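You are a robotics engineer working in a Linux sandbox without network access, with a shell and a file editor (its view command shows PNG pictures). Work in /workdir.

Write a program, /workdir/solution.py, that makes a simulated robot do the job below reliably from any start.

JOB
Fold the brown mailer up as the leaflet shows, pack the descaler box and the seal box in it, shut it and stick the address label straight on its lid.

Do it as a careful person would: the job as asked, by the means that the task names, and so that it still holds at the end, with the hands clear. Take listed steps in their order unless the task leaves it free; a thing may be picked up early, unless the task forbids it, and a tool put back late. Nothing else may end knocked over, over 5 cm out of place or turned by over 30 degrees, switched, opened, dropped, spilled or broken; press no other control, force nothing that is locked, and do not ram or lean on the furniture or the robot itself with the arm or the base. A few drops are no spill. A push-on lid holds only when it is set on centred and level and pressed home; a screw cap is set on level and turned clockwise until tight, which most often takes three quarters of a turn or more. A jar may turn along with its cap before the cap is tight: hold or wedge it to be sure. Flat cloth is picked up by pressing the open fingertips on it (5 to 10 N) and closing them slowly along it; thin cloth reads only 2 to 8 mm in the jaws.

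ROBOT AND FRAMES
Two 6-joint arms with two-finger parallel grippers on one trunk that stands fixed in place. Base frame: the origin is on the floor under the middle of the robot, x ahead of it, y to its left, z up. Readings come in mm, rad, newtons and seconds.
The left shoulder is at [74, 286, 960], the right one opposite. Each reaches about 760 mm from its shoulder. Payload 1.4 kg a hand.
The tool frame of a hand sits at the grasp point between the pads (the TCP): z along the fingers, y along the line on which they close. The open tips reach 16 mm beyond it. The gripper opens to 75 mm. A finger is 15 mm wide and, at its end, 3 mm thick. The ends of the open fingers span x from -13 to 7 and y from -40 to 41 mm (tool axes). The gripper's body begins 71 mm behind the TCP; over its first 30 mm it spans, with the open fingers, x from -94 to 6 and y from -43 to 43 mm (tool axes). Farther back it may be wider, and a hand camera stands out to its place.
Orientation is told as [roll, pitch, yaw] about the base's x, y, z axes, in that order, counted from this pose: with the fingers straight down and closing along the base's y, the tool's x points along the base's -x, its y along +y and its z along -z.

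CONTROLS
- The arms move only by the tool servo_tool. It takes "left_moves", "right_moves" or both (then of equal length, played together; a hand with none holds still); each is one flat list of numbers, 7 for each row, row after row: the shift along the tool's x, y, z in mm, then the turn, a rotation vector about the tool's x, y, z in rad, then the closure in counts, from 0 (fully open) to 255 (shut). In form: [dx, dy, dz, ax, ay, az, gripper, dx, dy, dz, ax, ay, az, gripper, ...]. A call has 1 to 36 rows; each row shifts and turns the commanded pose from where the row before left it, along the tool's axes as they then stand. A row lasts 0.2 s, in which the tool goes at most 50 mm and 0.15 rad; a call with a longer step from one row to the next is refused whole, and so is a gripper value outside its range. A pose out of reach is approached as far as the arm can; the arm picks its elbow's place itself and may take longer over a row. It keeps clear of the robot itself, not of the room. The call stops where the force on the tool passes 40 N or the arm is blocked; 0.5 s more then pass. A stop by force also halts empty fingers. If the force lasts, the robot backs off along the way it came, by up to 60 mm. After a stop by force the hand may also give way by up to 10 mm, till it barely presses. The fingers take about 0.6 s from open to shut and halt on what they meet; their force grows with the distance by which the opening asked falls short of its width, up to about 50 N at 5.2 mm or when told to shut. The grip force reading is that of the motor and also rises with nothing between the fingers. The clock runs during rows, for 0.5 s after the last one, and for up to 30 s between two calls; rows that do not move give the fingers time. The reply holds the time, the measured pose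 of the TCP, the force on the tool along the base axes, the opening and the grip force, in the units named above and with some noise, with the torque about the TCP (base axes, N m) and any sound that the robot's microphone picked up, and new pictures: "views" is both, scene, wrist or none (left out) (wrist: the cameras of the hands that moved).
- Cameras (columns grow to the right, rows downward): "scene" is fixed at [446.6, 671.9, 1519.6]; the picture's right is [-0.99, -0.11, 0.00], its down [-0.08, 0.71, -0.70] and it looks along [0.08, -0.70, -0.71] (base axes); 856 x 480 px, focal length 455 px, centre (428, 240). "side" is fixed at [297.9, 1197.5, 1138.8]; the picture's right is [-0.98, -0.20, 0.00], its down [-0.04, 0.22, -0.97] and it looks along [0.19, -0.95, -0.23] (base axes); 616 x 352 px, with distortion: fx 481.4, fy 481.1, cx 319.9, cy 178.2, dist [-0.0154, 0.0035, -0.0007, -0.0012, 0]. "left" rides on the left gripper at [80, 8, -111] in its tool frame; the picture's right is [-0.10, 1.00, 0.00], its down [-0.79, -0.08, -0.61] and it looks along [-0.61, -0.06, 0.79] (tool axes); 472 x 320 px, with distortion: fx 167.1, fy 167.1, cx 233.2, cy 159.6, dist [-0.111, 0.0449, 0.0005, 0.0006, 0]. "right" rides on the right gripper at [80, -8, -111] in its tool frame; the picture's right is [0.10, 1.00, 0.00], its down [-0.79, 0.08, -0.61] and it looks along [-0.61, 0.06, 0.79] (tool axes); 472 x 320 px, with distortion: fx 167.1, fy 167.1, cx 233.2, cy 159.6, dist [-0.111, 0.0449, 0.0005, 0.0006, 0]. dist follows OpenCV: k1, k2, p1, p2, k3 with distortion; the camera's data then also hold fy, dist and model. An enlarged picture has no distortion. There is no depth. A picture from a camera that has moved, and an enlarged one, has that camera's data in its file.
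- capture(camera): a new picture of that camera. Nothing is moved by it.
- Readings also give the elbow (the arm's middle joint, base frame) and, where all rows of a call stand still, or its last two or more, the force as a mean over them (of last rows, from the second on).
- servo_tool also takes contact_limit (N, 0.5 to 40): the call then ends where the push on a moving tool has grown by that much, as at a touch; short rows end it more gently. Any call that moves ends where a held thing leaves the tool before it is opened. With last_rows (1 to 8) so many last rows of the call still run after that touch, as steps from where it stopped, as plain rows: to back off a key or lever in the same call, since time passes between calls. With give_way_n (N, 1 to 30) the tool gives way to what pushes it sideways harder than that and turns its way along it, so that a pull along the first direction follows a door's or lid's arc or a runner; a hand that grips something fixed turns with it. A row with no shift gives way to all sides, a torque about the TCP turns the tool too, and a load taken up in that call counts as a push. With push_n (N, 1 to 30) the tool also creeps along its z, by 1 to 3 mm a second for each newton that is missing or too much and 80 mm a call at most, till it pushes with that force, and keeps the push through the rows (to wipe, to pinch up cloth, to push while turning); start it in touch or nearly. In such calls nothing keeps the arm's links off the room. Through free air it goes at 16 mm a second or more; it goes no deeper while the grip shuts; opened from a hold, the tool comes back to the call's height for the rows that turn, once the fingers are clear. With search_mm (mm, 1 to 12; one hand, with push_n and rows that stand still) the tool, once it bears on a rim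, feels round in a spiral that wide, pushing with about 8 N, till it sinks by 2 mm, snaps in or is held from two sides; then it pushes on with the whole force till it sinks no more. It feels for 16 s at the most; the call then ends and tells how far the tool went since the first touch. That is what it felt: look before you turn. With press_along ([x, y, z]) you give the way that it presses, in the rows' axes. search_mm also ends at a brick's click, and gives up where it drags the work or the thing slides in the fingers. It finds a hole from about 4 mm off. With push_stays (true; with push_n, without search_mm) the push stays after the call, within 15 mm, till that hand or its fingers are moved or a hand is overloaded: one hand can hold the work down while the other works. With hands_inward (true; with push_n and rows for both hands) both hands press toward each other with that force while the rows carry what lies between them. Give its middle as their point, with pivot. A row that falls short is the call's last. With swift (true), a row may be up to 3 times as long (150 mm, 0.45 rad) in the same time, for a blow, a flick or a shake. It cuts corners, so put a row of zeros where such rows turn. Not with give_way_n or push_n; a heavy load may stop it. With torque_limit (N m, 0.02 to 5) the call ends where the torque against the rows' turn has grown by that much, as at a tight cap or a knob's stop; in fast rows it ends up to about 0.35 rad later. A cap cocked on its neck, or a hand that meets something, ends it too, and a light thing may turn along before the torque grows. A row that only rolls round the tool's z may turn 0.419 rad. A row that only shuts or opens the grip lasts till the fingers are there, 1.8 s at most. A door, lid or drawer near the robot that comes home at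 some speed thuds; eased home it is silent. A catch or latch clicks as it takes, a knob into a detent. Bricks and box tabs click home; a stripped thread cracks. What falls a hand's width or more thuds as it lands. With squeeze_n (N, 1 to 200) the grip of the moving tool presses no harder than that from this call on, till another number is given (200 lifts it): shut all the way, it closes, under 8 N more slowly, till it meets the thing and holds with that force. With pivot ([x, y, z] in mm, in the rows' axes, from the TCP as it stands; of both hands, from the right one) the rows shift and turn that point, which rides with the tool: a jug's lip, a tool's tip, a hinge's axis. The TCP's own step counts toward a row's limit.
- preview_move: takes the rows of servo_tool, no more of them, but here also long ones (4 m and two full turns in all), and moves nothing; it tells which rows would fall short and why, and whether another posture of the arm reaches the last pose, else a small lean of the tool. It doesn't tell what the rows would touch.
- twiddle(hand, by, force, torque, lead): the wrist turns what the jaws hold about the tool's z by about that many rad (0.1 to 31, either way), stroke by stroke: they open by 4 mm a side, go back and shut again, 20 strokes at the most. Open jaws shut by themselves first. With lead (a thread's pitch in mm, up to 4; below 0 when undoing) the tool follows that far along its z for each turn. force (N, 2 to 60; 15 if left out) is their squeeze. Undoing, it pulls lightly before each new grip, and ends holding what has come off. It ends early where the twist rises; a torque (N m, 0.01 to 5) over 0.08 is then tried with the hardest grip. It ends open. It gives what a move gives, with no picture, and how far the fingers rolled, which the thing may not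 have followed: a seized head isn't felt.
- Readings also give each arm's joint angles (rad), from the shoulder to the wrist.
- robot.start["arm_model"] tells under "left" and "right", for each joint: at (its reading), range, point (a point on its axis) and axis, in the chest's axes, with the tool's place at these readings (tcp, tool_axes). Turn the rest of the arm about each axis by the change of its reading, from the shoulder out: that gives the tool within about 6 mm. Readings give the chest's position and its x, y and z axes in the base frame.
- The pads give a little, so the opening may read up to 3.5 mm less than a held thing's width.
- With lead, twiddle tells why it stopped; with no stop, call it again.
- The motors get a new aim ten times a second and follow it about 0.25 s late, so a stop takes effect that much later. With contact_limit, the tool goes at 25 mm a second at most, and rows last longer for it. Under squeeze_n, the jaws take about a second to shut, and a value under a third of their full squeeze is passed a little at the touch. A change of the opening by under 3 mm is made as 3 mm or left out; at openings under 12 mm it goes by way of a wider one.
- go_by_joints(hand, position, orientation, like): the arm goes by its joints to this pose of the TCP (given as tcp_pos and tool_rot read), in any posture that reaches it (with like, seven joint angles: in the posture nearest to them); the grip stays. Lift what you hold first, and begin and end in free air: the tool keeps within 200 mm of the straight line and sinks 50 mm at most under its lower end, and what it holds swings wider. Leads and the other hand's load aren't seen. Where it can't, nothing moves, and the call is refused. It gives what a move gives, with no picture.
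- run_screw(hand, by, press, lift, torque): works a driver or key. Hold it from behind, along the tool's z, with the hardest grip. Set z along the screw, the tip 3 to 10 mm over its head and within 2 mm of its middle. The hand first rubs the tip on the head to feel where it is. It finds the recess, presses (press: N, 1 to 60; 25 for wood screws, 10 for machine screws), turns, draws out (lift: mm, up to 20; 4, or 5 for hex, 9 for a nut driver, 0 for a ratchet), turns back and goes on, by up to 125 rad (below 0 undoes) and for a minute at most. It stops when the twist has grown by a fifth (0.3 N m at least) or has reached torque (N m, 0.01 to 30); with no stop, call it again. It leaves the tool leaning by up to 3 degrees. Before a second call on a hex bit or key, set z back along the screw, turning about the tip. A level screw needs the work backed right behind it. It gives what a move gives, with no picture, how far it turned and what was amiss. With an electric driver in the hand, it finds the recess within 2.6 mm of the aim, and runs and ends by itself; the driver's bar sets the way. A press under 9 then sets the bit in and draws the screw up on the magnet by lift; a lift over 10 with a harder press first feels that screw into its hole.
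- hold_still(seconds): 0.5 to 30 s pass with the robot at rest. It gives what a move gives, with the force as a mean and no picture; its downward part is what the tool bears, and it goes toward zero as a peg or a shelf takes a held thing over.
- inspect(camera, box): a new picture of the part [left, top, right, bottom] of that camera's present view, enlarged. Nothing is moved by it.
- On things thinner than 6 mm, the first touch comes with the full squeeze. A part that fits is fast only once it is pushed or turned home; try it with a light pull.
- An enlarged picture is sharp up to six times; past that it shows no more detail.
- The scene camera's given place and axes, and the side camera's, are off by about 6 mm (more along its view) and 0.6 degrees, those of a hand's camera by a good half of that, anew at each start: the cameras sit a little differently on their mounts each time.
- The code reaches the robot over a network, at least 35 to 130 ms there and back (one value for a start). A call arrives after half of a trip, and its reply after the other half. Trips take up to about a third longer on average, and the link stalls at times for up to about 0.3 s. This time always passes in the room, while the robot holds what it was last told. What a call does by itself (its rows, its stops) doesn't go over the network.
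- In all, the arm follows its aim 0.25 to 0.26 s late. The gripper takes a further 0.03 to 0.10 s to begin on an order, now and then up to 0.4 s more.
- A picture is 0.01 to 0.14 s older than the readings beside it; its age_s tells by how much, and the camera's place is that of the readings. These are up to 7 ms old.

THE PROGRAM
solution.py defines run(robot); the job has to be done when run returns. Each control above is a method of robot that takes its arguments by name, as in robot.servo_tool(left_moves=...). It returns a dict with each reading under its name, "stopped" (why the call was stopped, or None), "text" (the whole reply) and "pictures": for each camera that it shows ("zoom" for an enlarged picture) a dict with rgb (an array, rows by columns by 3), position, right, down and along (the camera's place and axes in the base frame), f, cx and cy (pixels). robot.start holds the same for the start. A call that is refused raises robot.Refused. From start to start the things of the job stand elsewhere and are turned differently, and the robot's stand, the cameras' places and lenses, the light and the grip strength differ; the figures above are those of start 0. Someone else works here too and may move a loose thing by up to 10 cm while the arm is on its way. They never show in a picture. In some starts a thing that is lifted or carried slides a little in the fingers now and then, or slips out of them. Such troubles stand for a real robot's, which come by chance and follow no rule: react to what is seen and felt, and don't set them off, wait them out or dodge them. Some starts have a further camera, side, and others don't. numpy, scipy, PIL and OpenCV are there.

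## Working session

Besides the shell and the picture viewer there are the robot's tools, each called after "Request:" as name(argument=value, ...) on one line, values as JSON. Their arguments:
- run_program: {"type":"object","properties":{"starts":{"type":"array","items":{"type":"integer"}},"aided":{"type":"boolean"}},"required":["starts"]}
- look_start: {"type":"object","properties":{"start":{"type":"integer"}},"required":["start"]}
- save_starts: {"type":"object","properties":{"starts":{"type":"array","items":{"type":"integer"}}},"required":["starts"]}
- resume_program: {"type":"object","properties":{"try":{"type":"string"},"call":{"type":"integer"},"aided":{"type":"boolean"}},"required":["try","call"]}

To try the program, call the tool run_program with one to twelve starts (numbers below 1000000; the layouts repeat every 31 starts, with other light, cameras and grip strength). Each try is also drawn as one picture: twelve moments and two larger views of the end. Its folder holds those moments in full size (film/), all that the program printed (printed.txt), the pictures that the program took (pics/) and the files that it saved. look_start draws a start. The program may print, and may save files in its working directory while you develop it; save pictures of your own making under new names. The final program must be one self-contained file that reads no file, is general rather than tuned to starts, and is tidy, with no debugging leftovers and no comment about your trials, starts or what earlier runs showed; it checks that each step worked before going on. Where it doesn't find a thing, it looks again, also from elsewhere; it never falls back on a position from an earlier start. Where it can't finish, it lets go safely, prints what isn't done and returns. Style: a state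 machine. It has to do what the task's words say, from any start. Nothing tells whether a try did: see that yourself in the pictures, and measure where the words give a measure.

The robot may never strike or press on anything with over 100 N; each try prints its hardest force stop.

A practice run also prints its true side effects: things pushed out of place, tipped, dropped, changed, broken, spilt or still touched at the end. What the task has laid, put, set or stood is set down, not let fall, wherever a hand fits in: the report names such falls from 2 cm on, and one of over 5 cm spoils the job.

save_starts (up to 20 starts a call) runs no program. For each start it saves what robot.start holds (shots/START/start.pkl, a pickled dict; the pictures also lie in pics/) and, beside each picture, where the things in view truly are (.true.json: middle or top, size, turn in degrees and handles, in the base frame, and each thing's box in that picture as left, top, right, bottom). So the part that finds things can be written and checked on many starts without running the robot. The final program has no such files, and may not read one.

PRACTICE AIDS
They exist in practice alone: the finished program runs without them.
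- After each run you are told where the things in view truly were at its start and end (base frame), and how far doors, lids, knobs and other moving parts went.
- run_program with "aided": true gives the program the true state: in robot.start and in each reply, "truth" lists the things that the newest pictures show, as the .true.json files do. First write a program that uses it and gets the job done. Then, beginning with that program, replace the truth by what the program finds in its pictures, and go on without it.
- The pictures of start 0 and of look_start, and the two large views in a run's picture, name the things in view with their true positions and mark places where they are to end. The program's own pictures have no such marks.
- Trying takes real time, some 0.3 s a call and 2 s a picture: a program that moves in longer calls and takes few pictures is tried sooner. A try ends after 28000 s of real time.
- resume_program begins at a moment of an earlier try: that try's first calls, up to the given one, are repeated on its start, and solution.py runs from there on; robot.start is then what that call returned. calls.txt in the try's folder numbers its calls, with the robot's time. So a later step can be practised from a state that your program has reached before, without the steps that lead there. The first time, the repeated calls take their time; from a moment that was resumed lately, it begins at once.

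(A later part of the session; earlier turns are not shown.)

```bash
cd /workdir && ls && wc -l src/*.py && diff -rq src old/src_121 | head; cat src/packing.py
```

```text
build.py
driver.py
ed.py
evlook.py
fit.py
layouts.json
lg.py
mock.py
mont.py
off.py
old
pics
plot.py
rect.py
res.sh
runs
scan.py
seenstat.py
shots
solution.py
src
start0
state_a.pkl
state_b.pkl
t3.py
t_vis.py
tips.py
truepose.json
   363 src/arms.py
   269 src/cameras.py
    99 src/dev.py
   637 src/folding.py
    86 src/geometry.py
   272 src/job.py
    71 src/mailer.py
   412 src/packing.py
   277 src/seeing.py
   331 src/skills.py
  2817 total
Files src/__pycache__/arms.cpython-313.pyc and old/src_121/__pycache__/arms.cpython-313.pyc differ
Files src/__pycache__/folding.cpython-313.pyc and old/src_121/__pycache__/folding.cpython-313.pyc differ
Files src/__pycache__/skills.cpython-313.pyc and old/src_121/__pycache__/skills.cpython-313.pyc differ
from folding import *

# ---------------------------------------------------------------- the cartons and the label
# The label's own axes: y from the end that juts out of its feeder to the other end.

DESCALER = Block("descaler box", (90, 50, 20), Camera.blue)
SEALS = Block("seal box", (75, 46, 18), Camera.yellow)
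LABEL = Block("address label", (60, 90, 0), Camera.white)
BOARD_TOP, FEEDER_TOP = TABLE + 12, TABLE + 87
TABLE_IS_SURE = 340.0  # nearer to the robot than this, the table may end
FEEDER_OUTLINE = ((56, -19), (56, 93), (-56, 93), (-56, -19))
SEARCH_SPOTS = ((480, -220), (580, -330), (600, -130), (350, -330), (350, -130), (430, 40))
PACKING_PLACES = {DESCALER.name: -31, SEALS.name: 33}
PACKING_LEAN, PACKING_SQUEEZE, NUDGE, LEAST_ROOM = 38, 12, 28.0, -7.0
TIP_CORNER = vec(7, 0, 16)
SHUT_FINGERS = np.array([(x, y * (3 + back / 4), 16 - back) for back in range(0, 30, 2) for x in (7, -7 - 0.8 * back) for y in (-1, 1)])


class Packing(Folding):
    def __init__(self, robot):
        super().__init__(robot)
        self.seen, self.taken_at, self.packed, self.in_hand, self.label_plan = {}, {}, set(), None, None

    def over_floor(self, point):
        return (abs(self.mailer.place.local(point)[:2]) < (HALF_WIDTH, HALF_DEPTH)).all()

    def top_of(self, thing, point):
        """How high the label lies, or the top of a carton that stands at a point: in the mailer, on the board or on the table."""
        if thing.name == LABEL.name:
            return FEEDER_TOP
        on_board = self.fixtures[1].gaps(np.array([[*point[:2], TABLE, 0]]))[0] < 5
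        return thing.size[2] + (TABLE + CARD if self.over_floor(point) else BOARD_TOP if on_board else TABLE)

    def measure(self, thing, stand):
        """Measures a thing near where it is thought to be, if need be from a second side; gives it and the camera, or None."""
        camera = None
        for _ in range(2):
            view = self.lookout("right", thing.place.origin, 250, camera and camera.position)
            camera, (x, y, height) = view.camera, thing.place.origin
            score, found = thing.search(view, vec(x, y) + vec(-1, 1)[:, None] * 110, height, stand)
            ray = found.place.origin - camera.position
            x, y, height = camera.position + ray * (self.top_of(thing, found.place.origin) - camera.position[2]) / ray[2]
            found, share = fit_thing([view], thing.at(Frame(x, y, found.place.yaw, height)), {}, 10)
            self.note(f"   close {score:.2f} {share:.2f}", found, view)
            if score > 0.55 and score + share > 1.2:
                return found, camera

    def find(self, thing, stand=None):
        """Looks for a carton or the label where it was last seen, and then from one place after another."""
        found = thing.name in self.seen and self.measure(self.seen[thing.name], stand)
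        for spot in SEARCH_SPOTS:
            if found:
                break
            height = FEEDER_TOP if stand else BOARD_TOP + thing.size[2]
            view = self.lookout("right", vec(*spot, height), 370)
            score, guess = thing.search(view, spot + vec(-1, 1)[:, None] * (280, 230), height, stand)
            self.note(f"{thing.name} from {spot}: {score:.2f} {guess.place.origin.round()} {guess.place.yaw:.0f}")
            found = score > 0.45 and self.measure(guess, stand)
        if not found:
            raise Trouble(f"the {thing.name} was not found")
        self.seen[thing.name] = found[0]
        return found

    def find_label(self):
        """Finds the label, tells its ends apart by the barcode, and notes where the feeder and the board under it stand."""
        label, camera = self.find(LABEL, FEEDER_OUTLINE)
        barcode = np.mgrid[-18:19:2, -33:-18:2, :1].reshape(3, -1).T
        place = min((label.place, label.place.moved(0, 0, 180)),
                    key=lambda place: sample(camera.image.min(2), camera.project(place(barcode))).mean())
        self.seen[LABEL.name] = label.at(place)
        self.fixtures = [Block("feeder", (120, 118, 75), place=place.within(0, 38)),
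                         Block("board", (160, 340, 12), place=place.within(0, -68, BOARD_TOP - FEEDER_TOP))]

    def as_block(self):
        return Block("mailer", (200, 126, WALL + CARD), place=self.mailer.place.within(0, 0, WALL + CARD))

    def grasping(self, carton, way, gap, rise=0.0):
        """The goal with the fingers astride a carton; the way tells toward which end they lean and how far,
        how far they roll, and how far short of its middle they take it."""
        end, lean, roll, short = way
        place = carton.place.within(0, 0, -carton.size[2], end)
        return Goal(place(2 - short, 0, 2 + rise), place.axes @ about(X, roll) @ leaning(lean, 0, -X), gap, TIP_CORNER)

    def best_grasp(self, carton, blocks):
        """The room that the best way of taking a carton leaves, and that way."""
        def merit(way):
            room = min(self.room("right", [self.grasping(carton, way, carton.size[1] + 20, rise)], blocks, slack=slack)
                       for rise, slack in ((0, 4), (25, 7), (55, 12), (110, 17)))
            return min(room, 12) - abs(way[1] - PACKING_LEAN) / 4 - abs(way[2]) / 5 - way[3] / 5, way

        return max(merit((end, lean, roll, short)) for end in (0, 180) for roll in (0, -6, 6, -11, 11)
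                   for lean, short in ((32, 0), (38, 0), (44, 0), (27, 18), (32, 15), (38, 12)))

    def nudging(self, carton, spot, way, blocks):
        """The goals by which the shut fingertips push a carton a little by a spot of its side, or None where they have no room."""
        spot, way, best = carton.place(spot + (5 - carton.size[2]) * Z), carton.place.axes @ way, (0, None)
        for lean in (0, 15, 30, 42, 52):
            for axes in (about(Z, bearing) @ leaning(lean, 0, vec(*polar(facing), 0))
                         for bearing in range(0, 360 if lean else 90, 20) for facing in (0, 90, 180, 270)):
                fingers = SHUT_FINGERS @ axes.T
                lowest = fingers[:, 2].min()
                lead = (fingers[fingers[:, 2] < lowest + carton.size[2] - 5] @ way).max()
                start = Goal(spot - (lead + 9) * way - lowest * Z, axes, at=np.zeros(3))
                end = start.shifted((9 + NUDGE) * way)
                path = [start.shifted(60 * unit(Z - axes[:, 2])), start.shifted(26 * Z), start, end, end.shifted(26 * Z - 8 * way)]
                best = max(best, (min(10, self.room("right", path[::-1], blocks)), path), key=lambda pair: pair[0])
                if best[0] == 10:
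                    return path
        return best[1]

    def nudges(self, carton, blocks):
        """The pushes that leave a carton clear of other things, away from the table's edge and on the same level:
        where it then lies, the spot that is pushed, and which way."""
        for way, aside in ((way, aside) for way in (X, -X, Y, -Y) for aside in (0, -0.65, 0.65)):
            spot = (aside * np.cross(Z, way) - way) * carton.size / 2
            lever = np.cross(Z, spot)
            spin = NUDGE * (lever @ way) / (carton.size[:2] @ carton.size[:2] / 4 + lever @ lever)
            there = carton.at(carton.place.within(*(NUDGE * way - spin * lever), np.degrees(spin)))
            rims = np.c_[np.vstack(there.lines(6)[4:8]) + 4 * Z, np.zeros(24)]
            if (min(block.gaps(rims).min() for block in blocks) > 2
                    and there.place.origin[0] > min(TABLE_IS_SURE, carton.place.origin[0] - 10)
                    and all(self.top_of(carton, there.place(22 * axis)) == there.place.origin[2] for axis in (X, -X, Y, -Y))):
                yield there, spot, way

    def plan_nudge(self, carton, blocks, room):
        """The first of the fewest pushes that bring a carton to where it can be taken with room to spare, or at least with more."""
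        places, best = [(carton, None)], (max(room + 3, LEAST_ROOM), None)
        for _ in range(5):
            choices = sorted(((self.best_grasp(there, blocks)[0], here, first, there, spot, way)
                              for here, first in places for there, spot, way in self.nudges(here, blocks)), key=lambda choice: -choice[0])
            places = []
            for room, here, first, there, spot, way in choices:
                new = all(np.linalg.norm(there.place(40 * X) - other.place(40 * X)) > 8 for other, _ in places)
                path = len(places) < 6 and new and self.nudging(here, spot, way, blocks)
                if path:
                    places.append((there, first or path))
                    best = max(best, (room, first or path), key=lambda pair: pair[0])
                if best[0] > 2:
                    return best[1]
        return best[1]

    def nudge(self, path):
        hands, (above, over, start, end, clear) = self.hands, path
        self.swing("right", above)
        hands.move(right=over)
        hands.settle("right", within=2)
        hands.move(speed=60, right=start)
        hands.settle("right", within=2, tries=2)
        hands.move(speed=40, right=end.but(force=unit(end.point - start.point)))
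        hands.settle("right", within=3, tries=2)
        self.show("nudged", "right")
        hands.move(speed=80, right=[clear, clear.shifted(above.point - over.point)])

    def pick(self, carton, way, play=20):
        """Takes a carton and lifts it, unless a last look shows that it has been moved."""
        hands, gap = self.hands, carton.size[1] + play
        self.swing("right", self.grasping(carton, way, gap, 110))
        hands.move(right=self.grasping(carton, way, gap, 45))
        hands.settle("right", within=2)
        view = self.eyes.hand_view("right")
        seen, share = fit_thing([view], carton, {}, 4)
        self.note(f"   before {share:.2f}", seen, view)
        if share < 0.4 or np.linalg.norm(seen.place.origin - carton.place.origin) > 12:
            return hands.move(right=self.grasping(carton, way, gap, 110))
        goal = self.grasping(seen, way, gap)
        hands.move(speed=100, right=goal.shifted(22 * Z))
        hands.settle("right", within=1.5)
        hands.move(speed=60, right=goal)
        hands.settle("right", within=1.5, tries=2)
        self.show("astride", "right")
        self.close_on("right", goal, carton.size[1] - 6, PACKING_SQUEEZE)
        self.show("closed", "right")
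        grip = Goal(*hands["right"].pose(), 0, np.zeros(3))
        ends = seen.place(np.outer((-1, 0, 1), X) * (seen.size[0] / 2 - 18) - 4 * Z)
        hands["right"].load = np.c_[(ends - grip.position) @ grip.axes, np.full(3, 24)]
        self.taken_at["right"], self.in_hand = goal, (carton, way)
        hands.move(speed=100, right=goal.shifted(110 * Z, gap=0))

    def put(self):
        """Lowers the carton that is in hand into the mailer, brings it up against the back wall and sets it down."""
        hands, (carton, (_, lean, _, short)) = self.hands, self.in_hand

        def setting_down():
            spot = PACKING_PLACES[carton.name], HALF_DEPTH + 2 - carton.size[0] / 2
            there = carton.at(self.mailer.place.within(*spot, CARD + carton.size[2], 90))
            return there, self.grasping(there, (0, lean, 0, short), 0), self.mailer.place.axes[:, 1]

        there, goal, back = setting_down()
        self.swing("right", goal.shifted(110 * Z - 75 * back))
        self.look({"lid": 5})
        there, goal, back = setting_down()
        hands.move(speed=100, right=[goal.shifted(85 * Z - 40 * back), goal.shifted(74 * Z - 19 * back)])
        hands.settle("right", within=1.5)
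        self.show("over", "right")
        hands.move(speed=60, right=goal.shifted(28 * Z - 15 * back))
        hands.settle("right", within=1.5, tries=2)
        hands.move(speed=40, right=[goal.shifted(14 * Z - 12 * back), goal.shifted(12 * Z + 2 * back)])
        hands.settle("right", within=2, tries=2)
        self.show("back", "right")
        hands.move(speed=40, dwell=1, right=goal.but(force=-3 * Z))
        self.show("down", "right")
        if hands["right"].point(TIP_CORNER)[2] - goal.point[2] > 10:
            raise Trouble(f"the {carton.name} did not come down on the mailer's floor")
        hands["right"].unload()
        self.seen[carton.name], goal = there, goal.but(gap=carton.size[1] + 7)
        hands.move(dwell=2, right=goal)
        hands.move(speed=100, right=[goal.shifted(30 * Z - 5 * back), goal.shifted(75 * Z - 40 * back), goal.shifted(110 * Z - 85 * back)])

    def tidy(self, carton):
        """Notes a carton in the mailer as packed if it leaves room for the flap and the wings, and else takes it up again."""
        corners = self.mailer.place.local(carton.place(np.c_[carton.outline, np.zeros(4)]))
        askew = wrap(carton.place.yaw - self.mailer.place.yaw - 90)
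        self.note(f"in box u {abs(corners[:, 0]).max():.0f} v {corners[:, 1].min():.0f} askew {askew:.0f}")
        if corners[:, 1].min() > 9 - HALF_DEPTH and abs(corners[:, 0]).max() < WING_HINGE - 6:
            self.packed.add(carton.name)
        elif abs(wrap(askew, 180)) < 25:
            self.pick(carton, (180 * (abs(askew) > 90), 32, 0, -4), 9)
        else:
            raise Trouble(f"the {carton.name} lies askew in the mailer")
        return True

    def fetch(self, carton):
        """Checks a carton that is seen in the mailer; any other it takes, or pushes to where it can be taken.
        Tells whether any of that could be done."""
        carton, _ = self.find(carton)
        if self.over_floor(carton.place.origin):
            self.look({"lid": 5})
            return self.tidy(carton)
        blocks = self.fixtures + [self.as_block()] + [other for other in self.seen.values() if other is not carton]
        room, way = self.best_grasp(carton, blocks)
        self.note(f"grasp {room:.0f} {way}")
        path = room < 0 and self.plan_nudge(carton, blocks, room)
        if path:
            self.nudge(path)
        elif room > LEAST_ROOM:
            self.pick(carton, way)
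        return bool(path) or room > LEAST_ROOM

    def put_back(self):
        """What a hand still carries is set down where it was taken."""
        for side, goal in self.taken_at.items():
            if self.hands[side].loaded:
                self.swing(side, goal.shifted(110 * Z, gap=0))
                self.hands.move(speed=60, dwell=1, **{side: goal.but(gap=0)})
                self.hands[side].unload()
                self.let_go(side, goal.gap)
                self.park(side)

    def holding_label(self, place, way, gap=0.0, along=-28.0, rise=0.0):
        """The goal with the label's free end between the pads. The way tells how far that end is bent up and twisted,
        how far askew the fingers point, and where their flat side faces."""
        bend, twist, askew, flat = way
        forward, aside = polar(askew)
        axes = rotation(np.radians([-bend, np.sign(askew) * twist, 0])) @ tool_axes(vec(aside, forward, 0), flat * vec(-forward, aside, 0))
        return Goal(place(-8 * aside, along, rise), place.axes @ axes, gap, TIP + 7 * np.sign(flat * askew) * X)

    def peeling(self, place, way):
        """The goals by which the open fingers come to the label, and those by which they then peel it off."""
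        grip = self.holding_label(place, way, 30 + way[1] / 2)
        back = -30 * grip.axes[:, 2]
        return ([grip.shifted(1.3 * back + 80 * Z), grip.shifted(1.3 * back), grip],
                [self.holding_label(place, way, 0, along, rise) for along, rise in ((-26, 12), (-20, 28), (-8, 50), (2, 80), (2, 110))])

    def laying(self, place, way):
        """The goals by which the label's far end is laid on the lid, and those by which the fingers then leave it."""
        rise = 0.45 * way[0] + 0.2 * way[1]
        goals = [self.holding_label(place, way, 0, along, rise + more)
                 for along, more in ((-8, 80), (-8, 55), (-8, 36), (-15, 12), (-19, 0))]
        opened = goals[-1].shifted(4 * Z, gap=12 + way[1] / 4)
        away = -45 * opened.axes[:, 2]
        return goals, [opened, opened.shifted(away), opened.shifted(away + 50 * Z)]

    def label_spot(self, turn):
        return self.mailer.place.within(12, 1, WALL + CARD / 2, turn)

    def plan_label(self, label):
        """Which hand takes the label in which way, and in which way and turn it lays it."""
        def taking(side, way):
            room = self.room(side, sum(self.peeling(label.place, way), []), self.fixtures)
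            return min(12, room) - abs(way[0] - 20) / 8 - way[1] / 6, way

        def laying(side, way, turn):
            room = self.room(side, sum(self.laying(self.label_spot(turn), way), []), [self.as_block(), *self.fixtures])
            return min(12, room) - abs(way[0] - 30) / 8 - way[1] / 6, way, turn

        plans = []
        for side, askew, flat in product(SIGN, range(-90, 91, 10), (-1, 1)):
            if flat * askew < -30:
                continue
            twists = (0, 12, 24, 36) if abs(askew) > 30 else (0,)
            taken = max(taking(side, (bend, twist, askew, flat)) for bend, twist in product((5, 20, 35, 50), twists))
            if taken[0] > -20:
                laid = max(laying(side, (bend, twist, askew, flat), turn) for bend, twist, turn in product((22, 30, 40, 50), twists, (0, 180)))
                plans.append((min(taken[0], laid[0]) + (taken[0] + laid[0]) / 10 - abs(askew) / 60, side, taken[1], *laid[1:]))
        if not plans or max(plans)[0] < -12:
            raise Trouble("no hand can both take the label and lay it on the lid")
        self.note(f"plan {max(plans)}")
        return max(plans)[1:]

    def label_is_on_feeder(self):
        """Whether the scene camera still shows white in the label's place on the dark feeder."""
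        place = self.seen[LABEL.name].place
        view = self.eyes.scene_view(place.origin, 90)
        pixels = view.camera.project(place(np.mgrid[-20:21:4, -5:36:4, :1].reshape(3, -1).T))
        pixels = pixels[view.camera.shows(pixels) & (sample(view.hidden, pixels) == 0)]
        white = np.percentile(self.eyes.scene.image.min(2), 99.5)
        self.note(f"feeder {len(pixels)} {sample(view.camera.image.min(2), pixels).sum() / max(1, len(pixels)):.0f} of {white:.0f}")
        return len(pixels) > 20 and sample(view.camera.image.min(2), pixels).mean() > 0.65 * white

    def peel(self):
        """Pinches the label's free end, lifts it off its feeder and brings it over the lid."""
        hands, label = self.hands, self.seen[LABEL.name]
        side, way, *laid = self.plan_label(label)
        self.label_plan = side, *laid
        coming, leaving = self.peeling(label.place, way)
        self.swing(side, coming[0])
        hands.move(speed=100, **{side: coming[1]})
        hands.settle(side, within=1.5)
        hands.move(speed=50, **{side: coming[2]})
        hands.settle(side, within=1.2)
        self.show("astride", side)
        self.snap(centre=label.place.origin, half=70)
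        self.close_on(side, coming[2], -np.inf, 30)
        self.snap(centre=label.place.origin, half=70)
        hands.move(speed=50, **{side: leaving})
        self.snap(centre=label.place.origin + 100 * Z, half=70)
        straight = self.holding_label(label.place, (0, 0, *way[2:]))
        hands[side].load = np.c_[(label.place(np.outer((-15, 5, 20), Y)) - straight.position) @ straight.axes, np.full(3, 32)]
        self.taken_at[side] = coming[2]
        self.swing(side, self.laying(self.label_spot(laid[1]), laid[0])[0][0])

    def hanging_askew(self, side, spot, way):
        """By how many degrees the label that hangs over a spot would come to lie askew, as the other hand's camera sees it."""
        flat, hovering = self.holding_label(spot, (0, 0, *way[2:])), self.laying(spot, way)[0][1]
        place, turn = spot.moved(0, 0, 0), hovering.axes @ flat.axes.T
        place.origin, place.axes = hovering.position + turn @ (spot.origin - flat.position), turn @ spot.axes
        view = self.lookout(OTHER[side], place.origin, 210, facing=place.axes[:, 2] + Z)
        label, share = fit_thing([view], Sheet(LABEL.name, LABEL.size, place=place), {"rise": 8, "bend": 20, "twist": 16}, 10)
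        turn = spot.axes.T @ label.place.axes
        askew = np.degrees(np.arctan2(turn[1, 0] - turn[0, 1], turn[0, 0] + turn[1, 1]))
        self.note(f"   hangs {share:.2f} askew {askew:.1f}", label, view)
        return askew if share > 0.6 else 0.0

    def straighten(self, side, spot, way):
        """Holds the label over a spot and turns it till it hangs straight; gives the goals by which it is then laid."""
        aimed = spot
        for _ in range(3):
            self.hands.move(speed=80, **{side: self.laying(aimed, way)[0][1]})
            self.hands.settle(side, within=1.5)
            askew = self.hanging_askew(side, spot, way)
            self.park(OTHER[side])
            if abs(askew) < 2:
                break
            places = [aimed.within(0, -19, 0, -share * askew).within(0, 19) for share in (1, 0.6, 0.3)]
            aimed = next((place for place in places if all(map(self.hands[side].reaches, sum(self.laying(place, way), [])))), aimed)
        return self.laying(aimed, way)

    def stick(self):
        """The label's far end is laid on the lid and pinned by the other hand; the fingers then slide off its glue."""
        side, way, turn = self.label_plan
        self.look({"lid": 3})
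        hands, other, spot = self.hands, OTHER[side], self.label_spot(turn)
        self.swing(side, self.laying(spot, way)[0][0])
        coming, leaving = self.straighten(side, spot, way)
        self.snap(centre=spot.origin, half=80)
        hands.track(side, coming[2:], speed=30)
        self.show("laid", side)
        self.snap(centre=spot.origin, half=80)
        hands[side].unload()
        things = np.vstack([hands[side].spheres(hands[side].joints_for(goal), goal.gap) for goal in leaving[:2]])

        def merit(lean, axes):
            goal = touching(spot(0, 33, 0), axes, -Z)
            return min(25, self.room(other, [goal, goal.shifted(90 * unit(Z - axes[:, 2]))], self.fixtures, things)) - lean / 10, axes

        _, axes = max((merit(lean, about(Z, bearing) @ leaning(lean, 0, vec(*polar(facing), 0)))
                       for lean, bearing, facing in product((0, 15, 30, 45), range(0, 360, 30), (0, 90, 180, 270))), key=lambda pair: pair[0])
        self.pin(other, spot(0, 33, 0), axes, force=6)
        self.show("pinned", side, other)
        self.snap(centre=spot.origin, half=80)
        hands.move(dwell=3, **{side: leaving[0]})
        hands.move(speed=30, **{side: leaving[1]})
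        self.snap(centre=spot.origin, half=80)
        self.lift_off(other)
        self.park(other)
        hands.move(**{side: leaving[2]})
        self.park(side)

    def label_on_lid(self):
        """Where the label lies on the lid, or None."""
        spot, camera = self.label_spot(self.label_plan[2]), None
        for _ in range(2):
            view = self.lookout("left", spot.origin, 230, camera and camera.position)
            score, label = LABEL.search(view, spot.origin[:2] + vec(-1, 1)[:, None] * 60, spot.origin[2])
            (label, share), camera = fit_thing([view], label, {}, 6), view.camera
            self.note(f"   on lid {score:.2f} {share:.2f} askew {wrap(label.place.yaw - spot.yaw, 180):.1f}", label, view)
            if score > 0.5 and share > 0.4:
                return Frame(*label.place.origin[:2], spot.yaw + wrap(label.place.yaw - spot.yaw, 180), spot.origin[2])

    def dab(self, place):
        """Presses the label on with both fingertips, from its pinned end to the other and from its middle outward."""
        hands, axes = self.hands, place.axes @ leaning(0, 0, Y * np.sign(-place.axes[0, 1]))
        self.swing("left", Goal(place(0, 38, 70), axes, 8))
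        for gap in (8, 30, 50):
            dabs = [Goal(place(0, along, 0), axes, gap) for along in np.linspace(38, -38, 7)]
            hands.move(left=dabs[0].shifted(14 * Z))
            hands.settle("left", within=1.5)
            for goal in dabs:
                pressed, clear = goal.but(force=-8 * Z), goal.shifted(12 * Z)
                hands.move(speed=60, left=[clear, goal.shifted(3 * Z), pressed, pressed, pressed, goal, clear, clear])
            self.show(f"dabbed {gap}", "left")
        self.lift_off("left", 70 * Z)
```

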